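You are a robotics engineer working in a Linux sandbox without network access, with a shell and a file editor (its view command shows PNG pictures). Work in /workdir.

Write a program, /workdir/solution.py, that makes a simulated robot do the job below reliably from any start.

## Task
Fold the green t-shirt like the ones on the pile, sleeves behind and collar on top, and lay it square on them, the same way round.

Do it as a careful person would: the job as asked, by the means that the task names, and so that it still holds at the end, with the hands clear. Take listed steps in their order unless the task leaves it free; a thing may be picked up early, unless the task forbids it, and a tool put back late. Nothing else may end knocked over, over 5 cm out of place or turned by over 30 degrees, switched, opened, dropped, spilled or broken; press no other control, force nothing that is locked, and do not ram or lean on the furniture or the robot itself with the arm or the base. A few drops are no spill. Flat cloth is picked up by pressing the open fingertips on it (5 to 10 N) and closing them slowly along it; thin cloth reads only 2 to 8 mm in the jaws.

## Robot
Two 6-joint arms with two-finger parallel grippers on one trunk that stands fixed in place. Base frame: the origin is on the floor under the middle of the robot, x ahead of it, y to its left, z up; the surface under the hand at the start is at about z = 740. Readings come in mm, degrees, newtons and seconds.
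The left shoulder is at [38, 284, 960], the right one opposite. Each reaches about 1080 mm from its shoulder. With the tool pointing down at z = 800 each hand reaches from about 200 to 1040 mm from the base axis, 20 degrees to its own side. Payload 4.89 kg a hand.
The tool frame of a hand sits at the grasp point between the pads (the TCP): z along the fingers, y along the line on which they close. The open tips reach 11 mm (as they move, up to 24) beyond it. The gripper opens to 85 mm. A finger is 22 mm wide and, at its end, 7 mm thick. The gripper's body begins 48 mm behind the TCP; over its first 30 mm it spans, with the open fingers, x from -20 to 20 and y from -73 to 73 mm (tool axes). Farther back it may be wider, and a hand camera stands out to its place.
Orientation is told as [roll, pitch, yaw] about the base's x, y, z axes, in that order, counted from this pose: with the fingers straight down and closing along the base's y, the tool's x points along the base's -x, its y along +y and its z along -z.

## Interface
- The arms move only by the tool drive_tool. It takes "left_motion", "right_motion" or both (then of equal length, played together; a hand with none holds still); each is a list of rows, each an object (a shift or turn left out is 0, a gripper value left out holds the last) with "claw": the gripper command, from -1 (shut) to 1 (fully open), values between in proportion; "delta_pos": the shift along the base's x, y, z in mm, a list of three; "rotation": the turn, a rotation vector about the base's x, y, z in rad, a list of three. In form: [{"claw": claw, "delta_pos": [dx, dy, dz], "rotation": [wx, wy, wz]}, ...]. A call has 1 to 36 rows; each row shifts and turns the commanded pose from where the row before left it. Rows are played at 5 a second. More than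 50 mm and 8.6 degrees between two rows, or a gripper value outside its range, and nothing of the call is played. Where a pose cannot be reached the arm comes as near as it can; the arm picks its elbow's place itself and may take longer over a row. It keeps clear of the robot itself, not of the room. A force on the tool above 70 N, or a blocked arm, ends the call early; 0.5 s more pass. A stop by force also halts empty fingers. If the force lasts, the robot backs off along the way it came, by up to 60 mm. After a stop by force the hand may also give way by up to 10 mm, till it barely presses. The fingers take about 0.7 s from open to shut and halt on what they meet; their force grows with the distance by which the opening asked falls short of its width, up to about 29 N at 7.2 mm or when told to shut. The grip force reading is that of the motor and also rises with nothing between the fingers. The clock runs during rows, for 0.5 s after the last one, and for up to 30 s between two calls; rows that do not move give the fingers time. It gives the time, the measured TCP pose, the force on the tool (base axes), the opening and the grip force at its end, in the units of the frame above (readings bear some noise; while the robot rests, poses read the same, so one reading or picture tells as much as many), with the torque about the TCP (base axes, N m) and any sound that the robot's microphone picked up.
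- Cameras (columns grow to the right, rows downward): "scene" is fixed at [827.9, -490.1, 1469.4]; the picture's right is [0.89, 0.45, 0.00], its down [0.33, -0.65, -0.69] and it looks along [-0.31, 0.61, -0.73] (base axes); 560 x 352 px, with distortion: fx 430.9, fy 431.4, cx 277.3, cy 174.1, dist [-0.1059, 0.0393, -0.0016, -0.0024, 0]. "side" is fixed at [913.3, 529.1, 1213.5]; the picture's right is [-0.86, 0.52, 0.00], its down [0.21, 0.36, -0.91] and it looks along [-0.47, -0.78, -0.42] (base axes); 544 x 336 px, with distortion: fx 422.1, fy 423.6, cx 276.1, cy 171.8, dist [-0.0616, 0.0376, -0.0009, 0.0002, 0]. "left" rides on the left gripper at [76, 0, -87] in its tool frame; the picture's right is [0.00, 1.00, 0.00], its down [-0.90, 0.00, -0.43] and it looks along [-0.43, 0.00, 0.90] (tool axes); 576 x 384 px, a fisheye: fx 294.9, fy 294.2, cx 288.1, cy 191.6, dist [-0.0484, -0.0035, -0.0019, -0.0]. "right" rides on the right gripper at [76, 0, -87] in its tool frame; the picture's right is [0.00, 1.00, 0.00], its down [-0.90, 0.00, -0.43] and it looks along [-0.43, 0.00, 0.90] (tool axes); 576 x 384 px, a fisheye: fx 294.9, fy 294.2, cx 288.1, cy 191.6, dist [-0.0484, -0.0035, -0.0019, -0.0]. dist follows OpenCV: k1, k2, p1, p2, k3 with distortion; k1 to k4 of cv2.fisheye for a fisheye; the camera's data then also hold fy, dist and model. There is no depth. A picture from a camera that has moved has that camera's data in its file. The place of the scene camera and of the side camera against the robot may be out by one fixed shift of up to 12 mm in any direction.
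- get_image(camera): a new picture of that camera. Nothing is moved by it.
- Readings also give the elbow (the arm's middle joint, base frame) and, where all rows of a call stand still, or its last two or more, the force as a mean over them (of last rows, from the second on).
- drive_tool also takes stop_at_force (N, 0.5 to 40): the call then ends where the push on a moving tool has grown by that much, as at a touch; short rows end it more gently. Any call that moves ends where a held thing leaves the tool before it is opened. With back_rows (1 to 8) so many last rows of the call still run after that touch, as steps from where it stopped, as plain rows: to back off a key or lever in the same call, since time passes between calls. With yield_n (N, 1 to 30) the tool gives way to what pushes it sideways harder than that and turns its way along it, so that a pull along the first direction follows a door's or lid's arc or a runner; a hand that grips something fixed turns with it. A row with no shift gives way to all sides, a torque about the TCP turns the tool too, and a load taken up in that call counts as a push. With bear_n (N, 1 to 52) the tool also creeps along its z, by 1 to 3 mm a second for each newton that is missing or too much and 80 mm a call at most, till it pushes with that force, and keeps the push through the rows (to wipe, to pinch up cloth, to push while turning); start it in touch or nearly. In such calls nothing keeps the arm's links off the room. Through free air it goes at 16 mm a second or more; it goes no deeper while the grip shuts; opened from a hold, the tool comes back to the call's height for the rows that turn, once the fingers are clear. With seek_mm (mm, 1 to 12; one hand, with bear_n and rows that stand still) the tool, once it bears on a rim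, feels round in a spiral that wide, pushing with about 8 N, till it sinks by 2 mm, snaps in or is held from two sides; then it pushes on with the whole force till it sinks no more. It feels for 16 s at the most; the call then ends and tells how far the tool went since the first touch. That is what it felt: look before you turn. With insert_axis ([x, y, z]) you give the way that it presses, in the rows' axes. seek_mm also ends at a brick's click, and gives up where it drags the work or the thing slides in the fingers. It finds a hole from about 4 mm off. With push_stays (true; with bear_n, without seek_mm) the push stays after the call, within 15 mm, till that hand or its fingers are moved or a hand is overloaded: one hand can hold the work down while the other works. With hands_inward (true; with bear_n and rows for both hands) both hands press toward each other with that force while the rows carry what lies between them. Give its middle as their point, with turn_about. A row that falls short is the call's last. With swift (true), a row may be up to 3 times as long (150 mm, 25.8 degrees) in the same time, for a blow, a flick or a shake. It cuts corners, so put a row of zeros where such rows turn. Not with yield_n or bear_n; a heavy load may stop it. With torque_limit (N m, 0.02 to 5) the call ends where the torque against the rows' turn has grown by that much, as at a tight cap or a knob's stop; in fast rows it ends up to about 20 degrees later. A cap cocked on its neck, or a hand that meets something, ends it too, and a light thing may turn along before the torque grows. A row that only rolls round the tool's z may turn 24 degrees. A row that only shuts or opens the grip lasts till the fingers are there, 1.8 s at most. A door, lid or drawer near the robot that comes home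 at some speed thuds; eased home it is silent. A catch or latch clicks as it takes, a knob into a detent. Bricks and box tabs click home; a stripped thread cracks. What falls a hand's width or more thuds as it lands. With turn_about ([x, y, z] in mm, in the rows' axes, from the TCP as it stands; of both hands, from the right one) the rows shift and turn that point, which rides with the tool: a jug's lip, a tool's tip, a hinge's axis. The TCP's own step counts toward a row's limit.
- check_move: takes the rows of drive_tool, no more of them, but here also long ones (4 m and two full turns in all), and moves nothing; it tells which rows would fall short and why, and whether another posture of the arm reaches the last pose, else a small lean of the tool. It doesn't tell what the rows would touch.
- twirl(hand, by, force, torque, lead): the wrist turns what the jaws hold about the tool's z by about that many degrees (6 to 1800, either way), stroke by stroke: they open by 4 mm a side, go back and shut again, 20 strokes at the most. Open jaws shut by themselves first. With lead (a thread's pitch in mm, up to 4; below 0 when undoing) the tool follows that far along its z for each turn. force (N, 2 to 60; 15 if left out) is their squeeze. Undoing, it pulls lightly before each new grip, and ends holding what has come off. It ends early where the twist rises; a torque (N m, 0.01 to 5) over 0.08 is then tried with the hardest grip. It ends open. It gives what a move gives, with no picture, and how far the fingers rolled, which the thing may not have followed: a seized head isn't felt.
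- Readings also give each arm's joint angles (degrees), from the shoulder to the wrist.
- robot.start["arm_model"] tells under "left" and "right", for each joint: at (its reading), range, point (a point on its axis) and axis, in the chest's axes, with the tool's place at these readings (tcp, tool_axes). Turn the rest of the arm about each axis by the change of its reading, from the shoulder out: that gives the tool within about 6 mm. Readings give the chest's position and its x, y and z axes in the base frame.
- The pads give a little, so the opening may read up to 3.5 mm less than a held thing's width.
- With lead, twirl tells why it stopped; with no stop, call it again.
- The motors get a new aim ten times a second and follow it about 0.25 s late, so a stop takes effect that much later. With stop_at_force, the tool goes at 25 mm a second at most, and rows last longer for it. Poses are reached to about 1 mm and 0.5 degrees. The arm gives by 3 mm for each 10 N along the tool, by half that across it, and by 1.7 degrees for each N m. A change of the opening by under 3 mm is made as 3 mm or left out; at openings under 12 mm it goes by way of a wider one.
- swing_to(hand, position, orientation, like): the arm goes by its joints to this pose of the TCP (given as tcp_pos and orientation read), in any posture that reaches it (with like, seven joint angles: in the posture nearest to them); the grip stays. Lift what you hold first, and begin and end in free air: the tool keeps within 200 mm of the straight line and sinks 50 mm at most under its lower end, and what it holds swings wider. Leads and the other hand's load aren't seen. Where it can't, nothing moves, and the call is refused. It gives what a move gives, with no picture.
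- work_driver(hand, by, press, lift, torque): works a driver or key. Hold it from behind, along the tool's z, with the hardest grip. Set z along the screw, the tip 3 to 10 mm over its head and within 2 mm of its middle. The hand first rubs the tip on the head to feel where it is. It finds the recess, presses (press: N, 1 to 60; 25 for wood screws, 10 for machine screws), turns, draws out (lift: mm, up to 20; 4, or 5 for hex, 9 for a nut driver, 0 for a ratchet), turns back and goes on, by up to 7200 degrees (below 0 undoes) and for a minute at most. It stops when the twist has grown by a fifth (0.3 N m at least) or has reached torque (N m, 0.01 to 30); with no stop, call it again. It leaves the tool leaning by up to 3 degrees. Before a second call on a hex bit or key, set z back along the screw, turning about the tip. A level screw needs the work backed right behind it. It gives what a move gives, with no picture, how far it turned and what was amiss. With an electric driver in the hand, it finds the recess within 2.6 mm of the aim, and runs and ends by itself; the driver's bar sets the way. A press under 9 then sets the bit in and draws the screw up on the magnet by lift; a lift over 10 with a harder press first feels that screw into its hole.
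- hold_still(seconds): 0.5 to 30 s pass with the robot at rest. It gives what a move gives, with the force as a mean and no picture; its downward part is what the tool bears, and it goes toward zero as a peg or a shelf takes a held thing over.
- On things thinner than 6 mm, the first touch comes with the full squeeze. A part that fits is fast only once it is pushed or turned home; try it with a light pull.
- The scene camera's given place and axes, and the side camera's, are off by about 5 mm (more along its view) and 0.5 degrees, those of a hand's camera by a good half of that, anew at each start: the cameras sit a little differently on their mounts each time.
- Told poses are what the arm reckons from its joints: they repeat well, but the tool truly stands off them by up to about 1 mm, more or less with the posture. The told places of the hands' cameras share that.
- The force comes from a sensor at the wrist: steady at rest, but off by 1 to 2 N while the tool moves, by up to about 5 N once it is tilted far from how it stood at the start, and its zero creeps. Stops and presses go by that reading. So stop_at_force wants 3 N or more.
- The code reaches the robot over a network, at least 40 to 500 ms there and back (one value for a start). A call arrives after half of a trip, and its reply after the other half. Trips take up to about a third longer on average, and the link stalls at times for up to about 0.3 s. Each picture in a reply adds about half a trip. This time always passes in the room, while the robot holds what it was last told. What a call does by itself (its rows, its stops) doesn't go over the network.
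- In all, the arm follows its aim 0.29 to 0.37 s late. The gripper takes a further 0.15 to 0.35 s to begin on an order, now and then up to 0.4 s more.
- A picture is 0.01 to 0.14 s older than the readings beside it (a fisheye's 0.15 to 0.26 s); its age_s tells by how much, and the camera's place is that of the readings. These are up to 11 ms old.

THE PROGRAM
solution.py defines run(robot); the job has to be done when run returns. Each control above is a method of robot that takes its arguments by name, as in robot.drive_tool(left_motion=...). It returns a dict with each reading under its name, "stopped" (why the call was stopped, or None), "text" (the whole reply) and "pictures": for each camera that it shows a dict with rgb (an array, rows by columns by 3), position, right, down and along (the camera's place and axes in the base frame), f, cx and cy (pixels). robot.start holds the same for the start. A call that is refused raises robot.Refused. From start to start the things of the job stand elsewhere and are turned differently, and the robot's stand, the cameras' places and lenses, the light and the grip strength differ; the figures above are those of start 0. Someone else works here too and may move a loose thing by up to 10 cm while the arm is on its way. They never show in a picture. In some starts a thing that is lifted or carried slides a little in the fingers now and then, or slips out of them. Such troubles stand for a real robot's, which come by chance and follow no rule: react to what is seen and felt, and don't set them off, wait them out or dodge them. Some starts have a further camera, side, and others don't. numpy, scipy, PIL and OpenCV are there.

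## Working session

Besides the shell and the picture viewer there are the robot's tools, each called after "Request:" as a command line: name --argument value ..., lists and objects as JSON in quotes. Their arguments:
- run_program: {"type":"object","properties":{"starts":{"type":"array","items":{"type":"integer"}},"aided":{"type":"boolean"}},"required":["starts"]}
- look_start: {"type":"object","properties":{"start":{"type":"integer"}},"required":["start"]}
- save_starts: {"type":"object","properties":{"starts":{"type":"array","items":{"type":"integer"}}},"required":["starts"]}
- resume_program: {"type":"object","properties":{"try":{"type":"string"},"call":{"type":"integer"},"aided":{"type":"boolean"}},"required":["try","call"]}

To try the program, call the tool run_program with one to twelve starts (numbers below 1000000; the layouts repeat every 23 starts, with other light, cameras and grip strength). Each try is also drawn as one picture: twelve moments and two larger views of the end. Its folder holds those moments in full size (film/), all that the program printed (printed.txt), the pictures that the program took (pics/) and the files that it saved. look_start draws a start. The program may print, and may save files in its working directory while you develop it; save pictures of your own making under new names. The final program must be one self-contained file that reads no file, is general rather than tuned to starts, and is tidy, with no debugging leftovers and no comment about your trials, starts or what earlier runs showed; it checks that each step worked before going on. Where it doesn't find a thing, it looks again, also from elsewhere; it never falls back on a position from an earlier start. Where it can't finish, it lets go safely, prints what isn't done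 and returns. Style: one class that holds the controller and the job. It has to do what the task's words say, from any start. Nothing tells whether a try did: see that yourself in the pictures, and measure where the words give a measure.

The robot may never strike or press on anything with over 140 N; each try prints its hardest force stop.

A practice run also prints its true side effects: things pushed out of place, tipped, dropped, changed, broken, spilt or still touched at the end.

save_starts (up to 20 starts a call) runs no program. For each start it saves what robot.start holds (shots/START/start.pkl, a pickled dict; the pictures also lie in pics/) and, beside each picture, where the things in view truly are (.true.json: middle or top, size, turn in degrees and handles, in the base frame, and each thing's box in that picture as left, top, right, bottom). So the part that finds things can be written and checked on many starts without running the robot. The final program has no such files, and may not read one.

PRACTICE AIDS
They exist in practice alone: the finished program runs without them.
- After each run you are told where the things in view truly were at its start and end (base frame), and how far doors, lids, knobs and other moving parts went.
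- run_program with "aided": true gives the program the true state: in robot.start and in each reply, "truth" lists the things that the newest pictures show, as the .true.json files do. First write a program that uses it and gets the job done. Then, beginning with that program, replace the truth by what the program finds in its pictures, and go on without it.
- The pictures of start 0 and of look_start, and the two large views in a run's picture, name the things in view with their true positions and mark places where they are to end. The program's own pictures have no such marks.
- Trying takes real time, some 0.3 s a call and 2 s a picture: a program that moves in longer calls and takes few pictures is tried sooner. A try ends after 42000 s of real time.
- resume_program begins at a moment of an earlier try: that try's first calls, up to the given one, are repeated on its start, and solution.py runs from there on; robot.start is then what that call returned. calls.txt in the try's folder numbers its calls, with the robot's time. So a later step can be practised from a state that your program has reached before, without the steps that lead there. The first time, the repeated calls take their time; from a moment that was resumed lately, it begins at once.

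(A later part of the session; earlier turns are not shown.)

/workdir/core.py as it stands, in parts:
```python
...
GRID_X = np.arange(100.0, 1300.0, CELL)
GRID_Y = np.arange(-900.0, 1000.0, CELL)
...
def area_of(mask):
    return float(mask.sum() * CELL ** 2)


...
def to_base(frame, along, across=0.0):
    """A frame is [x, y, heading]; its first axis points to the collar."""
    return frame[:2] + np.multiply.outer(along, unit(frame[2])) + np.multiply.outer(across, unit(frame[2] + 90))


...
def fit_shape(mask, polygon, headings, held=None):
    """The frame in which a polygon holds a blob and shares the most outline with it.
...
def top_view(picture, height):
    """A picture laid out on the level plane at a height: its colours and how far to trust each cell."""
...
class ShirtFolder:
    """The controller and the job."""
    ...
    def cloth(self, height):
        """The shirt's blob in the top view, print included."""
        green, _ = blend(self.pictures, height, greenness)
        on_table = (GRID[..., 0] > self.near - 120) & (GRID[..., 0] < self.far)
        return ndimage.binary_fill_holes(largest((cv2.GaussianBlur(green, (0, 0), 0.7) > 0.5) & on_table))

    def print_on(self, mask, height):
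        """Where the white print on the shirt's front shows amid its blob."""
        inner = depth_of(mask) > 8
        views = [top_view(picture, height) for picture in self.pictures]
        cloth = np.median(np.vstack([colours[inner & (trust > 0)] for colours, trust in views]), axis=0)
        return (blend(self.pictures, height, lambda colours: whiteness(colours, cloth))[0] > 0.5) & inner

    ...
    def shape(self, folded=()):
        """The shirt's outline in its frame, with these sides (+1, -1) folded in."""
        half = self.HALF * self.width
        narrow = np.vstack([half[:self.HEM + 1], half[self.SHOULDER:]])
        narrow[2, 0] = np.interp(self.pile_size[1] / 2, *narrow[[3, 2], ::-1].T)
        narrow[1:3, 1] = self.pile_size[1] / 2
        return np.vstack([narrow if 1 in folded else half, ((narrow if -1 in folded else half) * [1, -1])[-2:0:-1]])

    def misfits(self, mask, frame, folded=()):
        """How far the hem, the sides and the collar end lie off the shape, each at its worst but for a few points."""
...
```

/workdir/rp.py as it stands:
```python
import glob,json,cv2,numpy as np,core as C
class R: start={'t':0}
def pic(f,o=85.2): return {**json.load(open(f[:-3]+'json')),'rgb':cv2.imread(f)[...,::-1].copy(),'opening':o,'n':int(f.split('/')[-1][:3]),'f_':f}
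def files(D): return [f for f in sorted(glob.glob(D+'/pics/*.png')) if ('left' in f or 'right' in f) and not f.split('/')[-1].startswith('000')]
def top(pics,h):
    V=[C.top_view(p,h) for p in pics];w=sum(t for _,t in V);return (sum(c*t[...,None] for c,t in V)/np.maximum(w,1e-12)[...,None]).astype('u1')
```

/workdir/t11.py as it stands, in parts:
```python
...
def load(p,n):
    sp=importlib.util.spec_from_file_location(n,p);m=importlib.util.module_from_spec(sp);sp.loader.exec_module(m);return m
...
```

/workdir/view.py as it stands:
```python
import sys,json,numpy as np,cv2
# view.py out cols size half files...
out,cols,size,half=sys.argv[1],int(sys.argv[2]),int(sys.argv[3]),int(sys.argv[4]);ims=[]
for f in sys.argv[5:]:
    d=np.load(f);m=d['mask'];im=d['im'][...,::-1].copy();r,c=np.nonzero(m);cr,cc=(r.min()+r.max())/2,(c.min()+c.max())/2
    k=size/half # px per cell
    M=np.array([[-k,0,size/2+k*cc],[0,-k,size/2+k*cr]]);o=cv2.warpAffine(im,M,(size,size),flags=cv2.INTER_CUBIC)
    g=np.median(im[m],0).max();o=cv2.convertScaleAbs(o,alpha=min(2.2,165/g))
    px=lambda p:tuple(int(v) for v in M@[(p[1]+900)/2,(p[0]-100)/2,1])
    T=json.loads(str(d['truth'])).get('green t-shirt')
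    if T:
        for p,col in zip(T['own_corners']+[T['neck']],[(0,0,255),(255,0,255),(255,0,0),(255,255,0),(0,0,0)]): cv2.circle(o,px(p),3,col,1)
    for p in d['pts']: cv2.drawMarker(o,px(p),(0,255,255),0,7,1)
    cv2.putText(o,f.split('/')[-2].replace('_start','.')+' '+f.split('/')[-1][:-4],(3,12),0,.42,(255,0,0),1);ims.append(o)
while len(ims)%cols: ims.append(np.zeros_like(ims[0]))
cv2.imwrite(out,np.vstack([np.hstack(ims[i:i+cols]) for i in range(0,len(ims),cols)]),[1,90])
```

View /workdir/tmp/a.png

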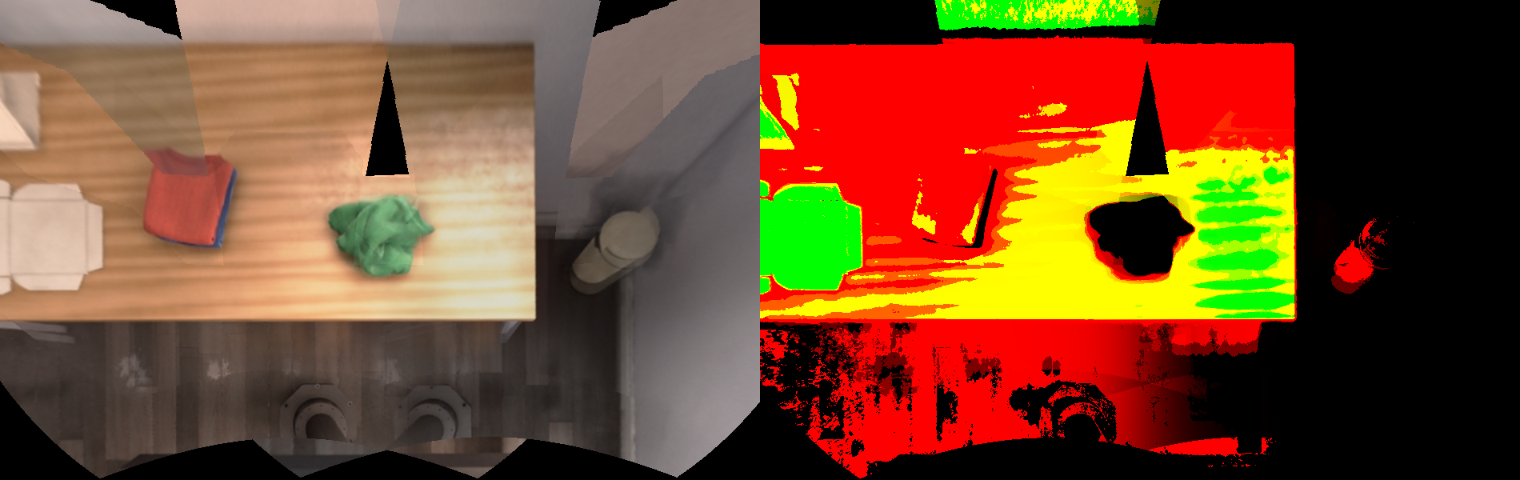

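```bash
cd /workdir; cat > t15.py <<'E'
from rp import *
import pickle,os
ST=json.load(open('tmp/stands.json'));os.makedirs('tmp/sv',exist_ok=True)
from scipy import ndimage
def step(ax,fn): return lambda c: ndimage.gaussian_filter1d(fn(c),2.0,axis=ax,order=1)*5
lr=lambda c:np.log(c[...,0]+15);ch=lambda c:(c[...,0]-c[...,2])/(c[...,0]+c[...,2]+30)
for D in sorted(glob.glob('runs/01[0-9]*')+glob.glob('runs/009*')):
    s=int(D.split('start')[1]);P=[pic(x) for x in files(D)[:4]];T=ST[str(s%23)];V=[C.top_view(p,740) for p in P];w=np.maximum(sum(t for _,t in V),1e-12)
    B=lambda m:sum(m(c)*t for c,t in V)/w
    cols=(C.GRID_Y>T['pile'][1])&(C.GRID_Y<T['heap'][1]+100)
    pr=np.median(B(step(0,lr))[:,cols],1);k=pr.argmax();near=C.GRID_X[k];n2=np.delete(pr,range(max(k-12,0),k+12)).max()
    rows=(C.GRID_X>near+20)&(C.GRID_X<near+400);o=[]
    for m in(step(1,lr),step(1,lambda c:lr(c)+2*ch(c))):
        pl=-np.median(B(m)[rows],0)*(C.GRID_Y>T['heap'][1]);j=pl.argmax();o+=[f"{C.GRID_Y[j]-T['left']:.0f}({pl[j]:.2f}/{np.delete(pl,range(j-12,min(j+12,len(pl)))).max():.2f})"]
    pf=-np.median(B(step(0,ch))[:,cols],1)*(C.GRID_X>near+450);i=pf.argmax()
    print(f"{s}: n {near-T['near']:.0f}({pr[k]:.1f}/{n2:.1f}) l {o[0]} {o[1]} f {C.GRID_X[i]-near:.0f}({pf[i]:.2f}/{np.delete(pf,range(i-12,min(i+12,len(pf)))).max():.2f})",end=' | ',flush=True)
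E
python3 t15.py
```

```text
71: n 4(0.6/0.5) l -12(1.09/0.02) -12(1.06/0.02) f 692(0.11/0.02) | 72: n 0(0.9/0.2) l 0(1.11/0.01) 0(1.28/0.02) f 684(0.10/0.01) | 75: n 0(0.7/0.2) l 2(1.45/0.02) 2(1.35/0.03) f 688(0.10/0.01) | 76: n -352(0.7/0.7) l -30(0.11/0.07) -28(0.12/0.09) f 1024(0.09/0.02) | 77: n -4(0.7/0.5) l -12(0.87/0.03) -12(1.02/0.03) f 690(0.10/0.01) | 79: n 12(0.7/0.2) l -6(0.85/0.09) -6(0.96/0.10) f 690(0.10/0.01) | 81: n -2(0.6/0.4) l 4(1.21/0.01) 4(1.17/0.01) f 698(0.09/0.01) | 82: n 6(0.6/0.4) l -12(1.08/0.03) -12(1.32/0.02) f 690(0.11/0.00) | 84: n -10(0.9/0.5) l -2(1.15/0.03) -2(1.33/0.05) f 694(0.14/0.02) | 91: n 2(0.8/0.3) l 6(1.68/0.05) 6(1.81/0.08) f 680(0.14/0.01) | 94: n 6(0.6/0.4) l -6(0.81/0.03) -6(0.89/0.03) f 682(0.11/0.01) | 98: n 2(0.9/0.2) l 8(1.23/0.04) 8(1.21/0.03) f 700(0.10/0.02) | 117: n -2(0.8/0.2) l -16(1.07/0.11) -16(1.24/0.11) f 684(0.11/0.01) | 121: n 4(0.6/0.5) l 8(1.11/0.04) 8(0.96/0.04) f 694(0.11/0.01) | 123: n -6(0.6/0.2) l -10(1.19/0.03) -10(0.87/0.05) f 690(0.10/0.01) | 127: n 2(0.7/0.5) l 2(0.95/0.09) 2(1.21/0.08) f 700(0.11/0.01) | 138: n -290(0.7/0.6) l -170(0.06/0.04) 216(0.06/0.06) f 970(0.11/0.02) | 139: n 2(0.7/0.4) l -8(1.05/0.04) -8(1.27/0.04) f 680(0.11/0.01) | 140: n 0(0.6/0.5) l -16(1.13/0.01) -14(1.33/0.02) f 694(0.11/0.01) | 141: n 4(0.6/0.5) l 2(0.66/0.01) 2(0.82/0.02) f 688(0.09/0.01) | 144: n 8(0.7/0.5) l 4(0.84/0.09) 4(0.85/0.09) f 688(0.11/0.01) | 149: n -18(0.7/0.2) l 4(1.04/0.11) 4(1.25/0.11) f 688(0.15/0.01) | 150: n -4(0.6/0.4) l 6(0.79/0.03) 6(0.82/0.03) f 690(0.09/0.01) | 152: n -6(0.9/0.3) l -26(1.16/0.04) -26(1.37/0.04) f 686(0.13/0.01) | 153: n -12(0.9/0.3) l -6(0.89/0.05) -6(1.08/0.06) f 692(0.13/0.01) | 156: n -2(0.7/0.4) l 6(1.33/0.04) 8(1.58/0.04) f 688(0.15/0.02) | 158: n -2(1.0/0.2) l 2(1.12/0.04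) 2(1.13/0.05) f 694(0.13/0.01) | 160: n 2(1.1/0.3) l 0(1.01/0.15) 2(1.17/0.15) f 686(0.14/0.02) | 161: n -2(0.7/0.6) l 4(1.13/0.02) 4(1.29/0.02) f 684(0.11/0.01) | 162: n 0(0.6/0.4) l -2(0.74/0.05) -2(0.71/0.05) f 694(0.13/0.02) | 163: n 0(0.7/0.2) l -18(1.26/0.04) -16(1.17/0.04) f 692(0.13/0.02) | 164: n 2(0.8/0.7) l 6(0.80/0.03) 6(0.68/0.05) f 688(0.11/0.01) | 165: n 4(0.7/0.4) l -6(0.89/0.09) -4(1.12/0.09) f 690(0.14/0.01) | 166: n 2(0.7/0.4) l -12(0.94/0.03) -12(1.02/0.03) f 688(0.09/0.01) | 169: n 2(0.5/0.1) l -14(1.11/0.02) -14(0.76/0.04) f 702(0.09/0.01) | 170: n -284(0.6/0.6) l -4(0.10/0.04) -4(0.11/0.06) f 980(0.10/0.02) | 171: n 14(0.6/0.2) l 2(1.37/0.02) 4(1.29/0.03) f 686(0.12/0.02) | 173: n -4(0.7/0.4) l 4(0.62/0.03) 4(0.54/0.05) f 688(0.14/0.02) | 178: n -12(1.2/0.4) l -2(1.60/0.02) 0(1.75/0.02) f 692(0.11/0.02) | 181: n 2(1.2/0.5) l -4(1.00/0.01) -4(1.21/0.01) f 686(0.12/0.02) | 186: n -278(0.7/0.6) l 0(0.06/0.06) 216(0.08/0.07) f 966(0.11/0.02) | 209: n -2(0.7/0.3) l -8(1.19/0.03) -8(0.95/0.06) f 688(0.10/0.01) | 210: n 6(0.5/0.4) l -2(0.68/0.01) -2(0.85/0.02) f 690(0.09/0.02) | 212: n 4(1.0/0.3) l -12(1.16/0.04) -12(1.28/0.04) f 700(0.10/0.02) | 213: n 0(0.7/0.2) l 6(0.99/0.04) 8(0.93/0.04) f 686(0.10/0.01) | 214: n -348(0.8/0.6) l 0(0.08/0.06) 0(0.09/0.07) f 1026(0.11/0.04) | 215: n -2(0.6/0.2) l -8(0.76/0.04) -8(0.77/0.06) f 686(0.11/0.01) | 219: n -4(0.8/0.6) l 0(1.20/0.03) 2(1.25/0.03) f 702(0.10/0.02) | 220: n 2(0.8/0.6) l -18(1.10/0.03) -18(1.32/0.03) f 696(0.10/0.02) | 223: n -238(0.8/0.6) l 10(0.08/0.05) 10(0.08/0.05) f 928(0.11/0.02) | 226: n 0(0.5/0.3) l 6(0.74/0.04) 6(0.64/0.05) f 692(0.10/0.01) | 227: n -2(0.8/0.2) l 0(1.05/0.04) 0(1.16/0.04) f 694(0.12/0.01) | 228: n -12(1.0/0.5) l 2(0.72/0.06) 2(0.98/0.06) f 686(0.13/0.02) | 230: n -2(0.7/0.6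) l 0(1.26/0.06) 0(1.14/0.08) f 678(0.11/0.01) | 231: n 0(0.8/0.3) l -8(1.18/0.03) -8(1.11/0.03) f 694(0.13/0.02) | 233: n 0(0.6/0.3) l 8(0.90/0.02) 8(0.80/0.03) f 692(0.10/0.02) | 234: n 6(0.9/0.4) l 0(1.29/0.06) 0(1.42/0.05) f 688(0.15/0.02) | 239: n 0(0.7/0.3) l 2(1.00/0.03) 4(0.81/0.04) f 690(0.11/0.01) | 240: n 6(1.0/0.2) l 0(1.45/0.07) 0(1.67/0.07) f 696(0.11/0.01) | 241: n -16(1.0/0.2) l -2(0.83/0.12) 0(1.01/0.11) f 690(0.14/0.01) | 244: n -4(0.9/0.4) l -24(0.86/0.05) -24(0.87/0.07) f 684(0.15/0.02) | 245: n -10(0.7/0.6) l -4(1.26/0.03) -4(1.43/0.05) f 692(0.13/0.01) | 247: n -10(1.1/0.6) l 2(0.91/0.03) 4(0.90/0.04) f 694(0.13/0.01) | 248: n 10(1.3/0.7) l 6(0.95/0.05) 6(1.20/0.04) f 688(0.14/0.02) | 252: n 2(1.0/0.4) l 4(1.29/0.03) 6(1.45/0.04) f 672(0.14/0.01) | 255: n 4(0.6/0.4) l -8(1.12/0.03) -8(1.29/0.02) f 692(0.10/0.02) | 256: n 2(0.8/0.3) l 2(1.07/0.02) 4(1.19/0.03) f 684(0.11/0.01) | 258: n 0(0.8/0.3) l -4(1.21/0.02) -4(1.43/0.03) f 682(0.12/0.01) | 259: n 2(0.7/0.3) l 8(0.80/0.03) 10(1.10/0.04) f 690(0.08/0.01) | 260: n -18(0.7/0.2) l -24(1.20/0.07) -24(1.41/0.05) f 692(0.10/0.01) | 261: n -2(0.7/0.1) l -10(1.17/0.08) -10(1.05/0.08) f 692(0.10/0.01) | 265: n -4(0.8/0.3) l 4(1.18/0.10) 4(1.34/0.10) f 684(0.12/0.02) | 266: n 4(0.8/0.3) l -16(1.10/0.05) -16(0.99/0.06) f 686(0.11/0.01) | 269: n 8(0.9/0.4) l 4(1.42/0.04) 4(1.12/0.07) f 686(0.15/0.02) | 272: n 0(0.8/0.3) l 4(1.16/0.03) 4(1.23/0.03) f 696(0.11/0.02) | 273: n -6(1.1/0.3) l -2(0.96/0.02) 0(1.19/0.03) f 690(0.11/0.03) | 274: n -10(1.2/0.4) l 2(1.48/0.04) 4(1.62/0.07) f 686(0.16/0.02) | 
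```

```bash
cd /workdir; cat > t16.py <<'E'
from rp import *
import sys,pickle
# t16.py run_dir... : replay the looks at the shirt: what recognise/pick_grips see. Saves tmp/lk/START_NN.npz
import os;os.makedirs('tmp/lk',exist_ok=True);ST=json.load(open('tmp/stands.json'))
for D in sys.argv[1:]:
    s=int(D.split('start')[1]);T=ST[str(s%23)];fs=files(D);k=0;f=C.ShirtFolder(R);f.near,f.far,f.left_edge=T['near'],T['near']+695,T['left'];f.width=1.39*219;f.pile_size=np.array([219,177.]);f.pile=np.r_[T['pile'],T['yaw']]
    for a,b in zip(fs[4:],fs[5:]):
        if not('left' in a and 'right' in b): continue
        P=[pic(a),pic(b)]
        if P[1]['n']-P[0]['n']>1 or min(p['position'][2] for p in P)<1150: continue
        f.pictures=P;m=f.cloth(743);k+=1;pr=C.area_of(f.print_on(m,743));g=C.fit_shape(m,f.shape(),range(168,193,3))
        np.savez_compressed(f'tmp/lk/{s}_{k:02d}.npz',im=top(P,743),mask=m,pts=C.to_base(g,*f.shape().T) if abs(g[2]-180)<15 else np.zeros((0,2)),truth='{}',pr=pr,table=[f.near,f.far,f.left_edge],pile=np.r_[f.pile,219,177,785])
        print(s,k,'area',int(C.area_of(m)/1e3),'print',int(pr),'fit',g.round().astype(int),'mis',f.misfits(m,g).round().astype(int))
E
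python3 t16.py runs/016_start255 runs/016_start269 | grep -E 'fit \[ *[0-9]+ +-?[0-9]+ +1[78][0-9]\]'; python3 view.py tmp/a.png 7 260 330 tmp/lk/255_0[2-9].npz tmp/lk/255_1*.npz tmp/lk/255_2[0-8].npz tmp/lk/269_0[2-9].npz tmp/lk/269_1* tmp/lk/269_2[0-4].npz
```

```text
255 1 area 36 print 0 fit [1072 -172  183] mis [204 174  92]
255 3 area 146 print 0 fit [897  -2 181] mis [ 3 22  7]
255 5 area 116 print 0 fit [893  34 185] mis [ 5 17 35]
255 7 area 117 print 0 fit [934   2 173] mis [41 17 20]
255 10 area 128 print 0 fit [898   5 181] mis [ 3  8 25]
255 13 area 124 print 0 fit [904  16 181] mis [15 11 24]
255 17 area 120 print 0 fit [903   6 182] mis [ 4 19 26]
255 23 area 117 print 0 fit [853  76 186] mis [112  40   7]
255 24 area 136 print 0 fit [899  -2 181] mis [ 5  6 11]
255 25 area 104 print 0 fit [901  -2 180] mis [ 9 67 11]
255 26 area 77 print 0 fit [906 -53 183] mis [ 52 123  38]
255 27 area 44 print 0 fit [720 -56 186] mis [ 49 122 191]
269 1 area 33 print 0 fit [1053 -141  183] mis [218 187  99]
269 2 area 98 print 0 fit [828 157 187] mis [106  27  48]
269 3 area 119 print 0 fit [843  31 180] mis [ 3 17 25]
269 4 area 122 print 4004 fit [781 141 182] mis [ 8 11 26]
269 5 area 127 print 4160 fit [818 123 187] mis [94 47 17]
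269 6 area 125 print 0 fit [857  28 181] mis [ 2  6 12]
269 7 area 106 print 0 fit [857  29 181] mis [ 5 50 11]
269 8 area 81 print 0 fit [858 -32 180] mis [ 45 108  34]
269 9 area 76 print 0 fit [858 -32 180] mis [ 45 115  39]
269 10 area 75 print 0 fit [857 -32 179] mis [ 62 117  37]
269 11 area 42 print 0 fit [670 -27 185] mis [ 43 123 197]
269 12 area 47 print 0 fit [920 -19 173] mis [263 211   7]
269 14 area 118 print 0 fit [859  37 184] mis [ 3  4 21]
269 15 area 107 print 3860 fit [756 200 181] mis [ 5 21 38]
269 16 area 113 print 3460 fit [825 119 187] mis [113  39  17]
269 17 area 105 print 0 fit [860  48 177] mis [ 4 36 39]
269 18 area 98 print 3784 fit [769 143 183] mis [ 5 41 59]
269 19 area 104 print 3544 fit [844  76 177] mis [138  64  10]
269 20 area 111 print 0 fit [844  30 180] mis [ 5 17 53]
269 22 area 120 print 0 fit [839  20 178] mis [ 3 11 23]
269 24 area 131 print 0 fit [863  31 187] mis [12  4 10]
269 25 area 106 print 0 fit [863  29 186] mis [12 67 10]
269 26 area 74 print 0 fit [868 -40 185] mis [ 74 133  32]
```

View /workdir/tmp/a.png

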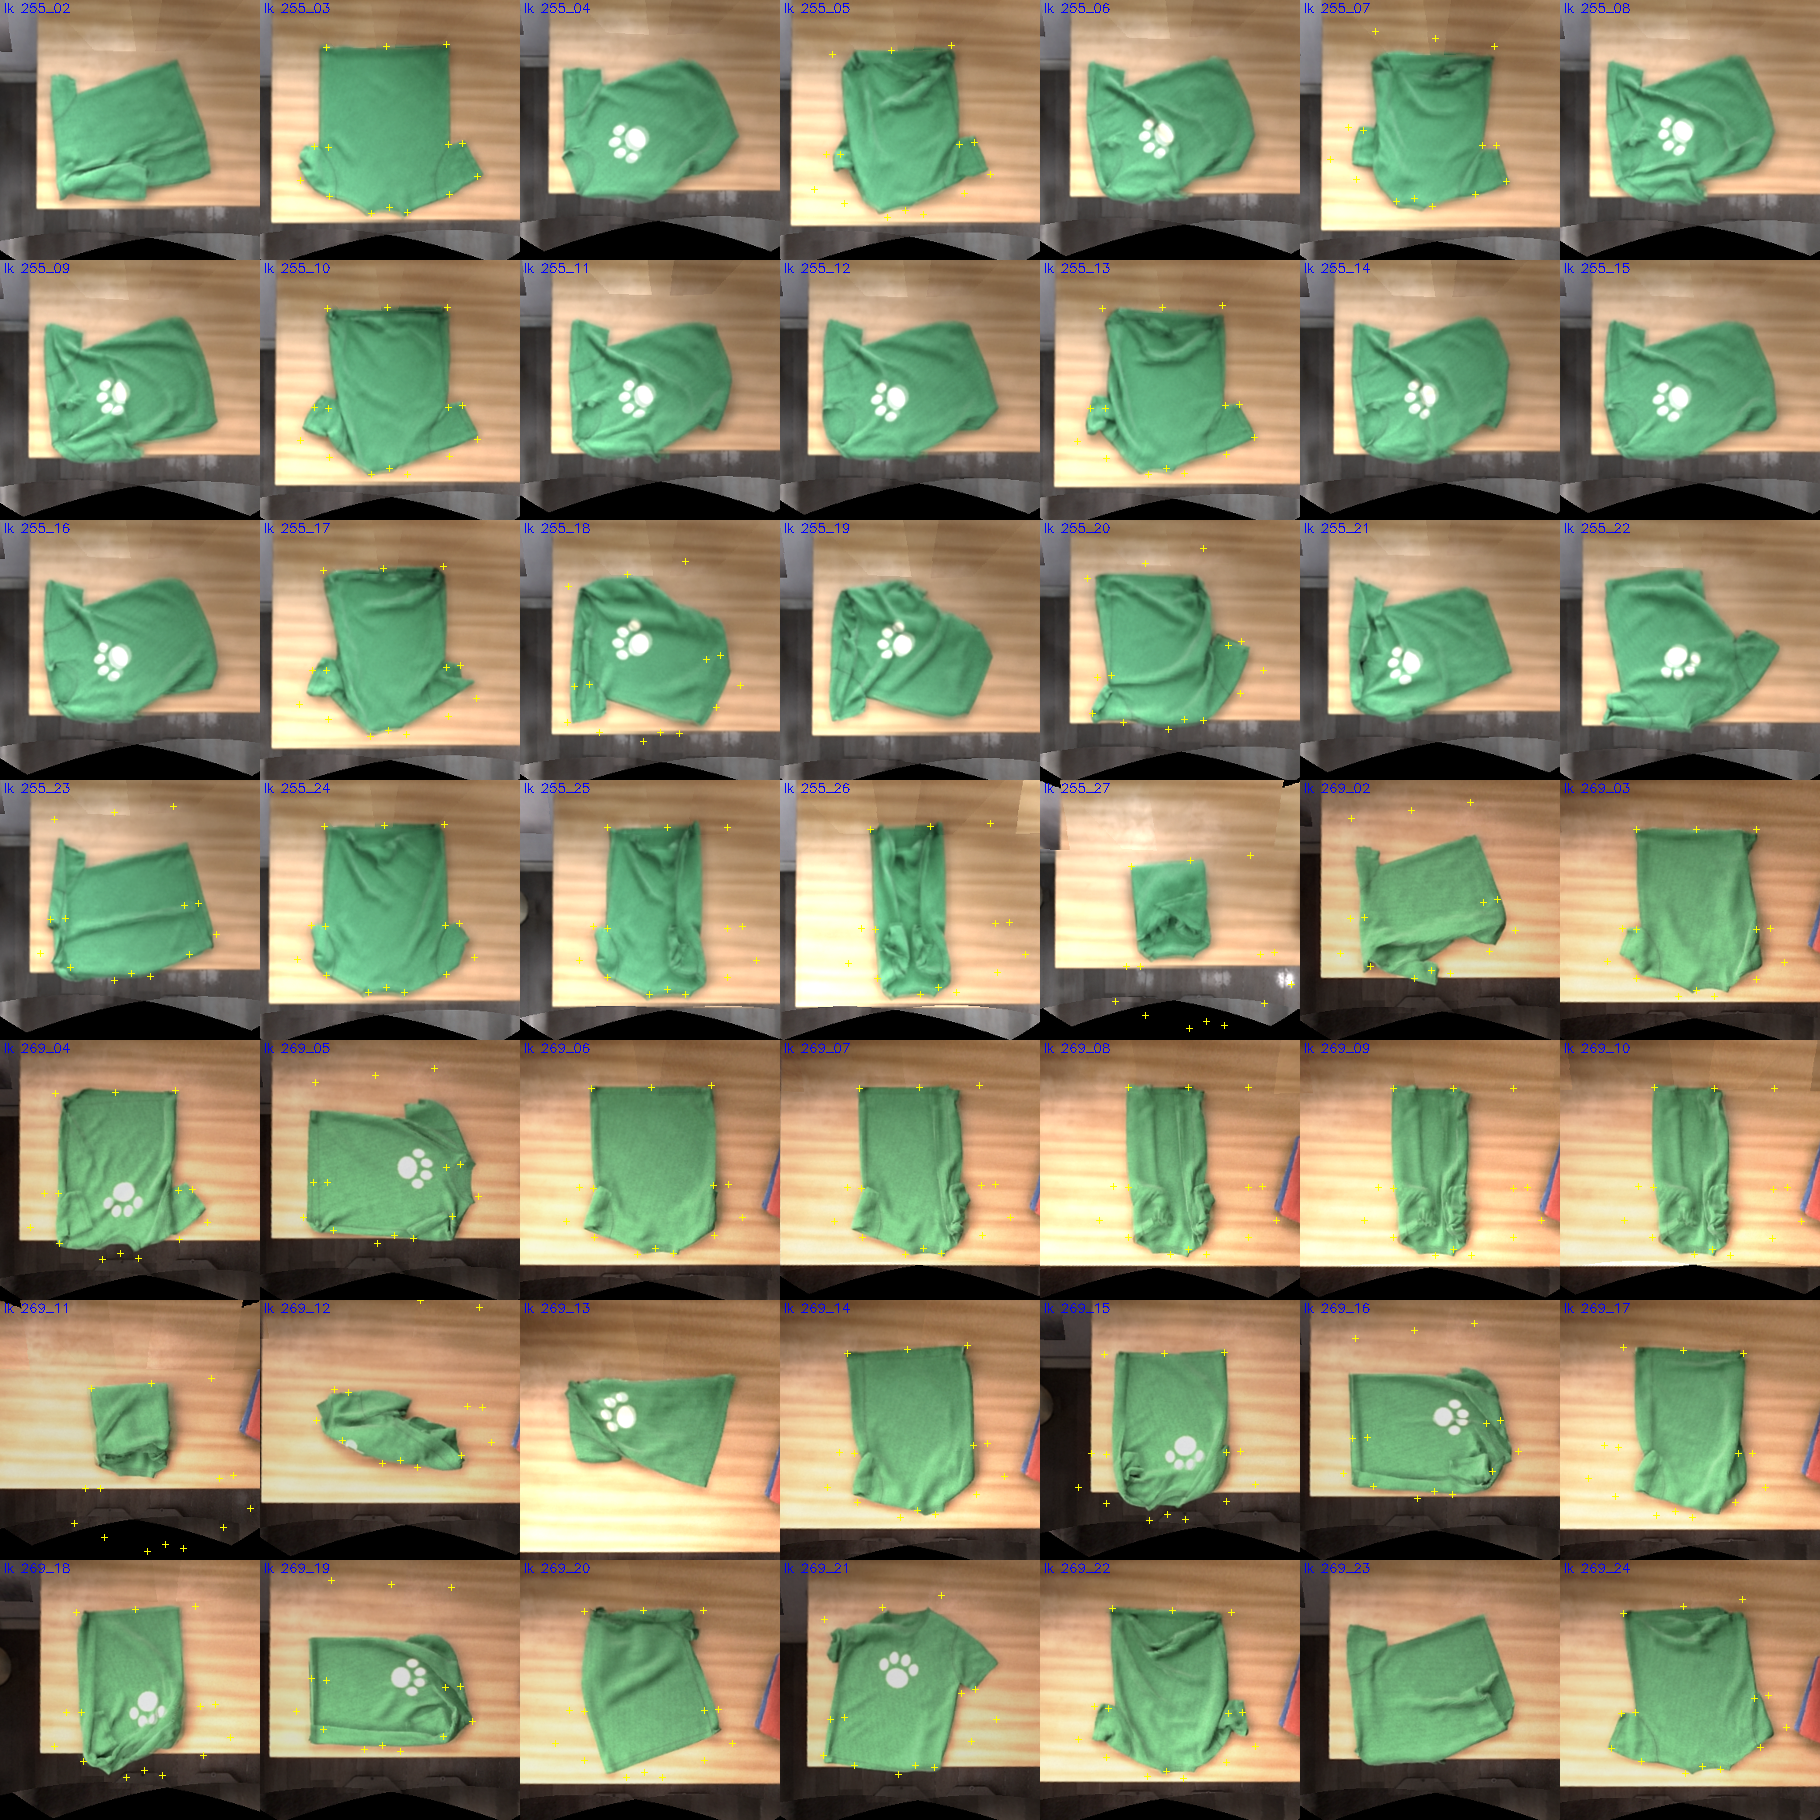

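```bash
cd /workdir && ls && wc core.py && diff core.py solution.py && echo same
```

```text
__pycache__
base.py
cam.py
core.py
crop.py
dev.py
e1.py
e2.py
kin.py
mock.py
mockall.sh
mont.py
pics
rp.py
runs
shots
solution.py
start0
t1.py
t10.py
t11.py
t12.py
t13.py
t14.py
t15.py
t16.py
t2.py
t3.py
t4.py
t5.py
t6.py
t7.py
t8.py
t9.py
tmp
var.py
view.py
 1145  7843 63301 core.py
same
```

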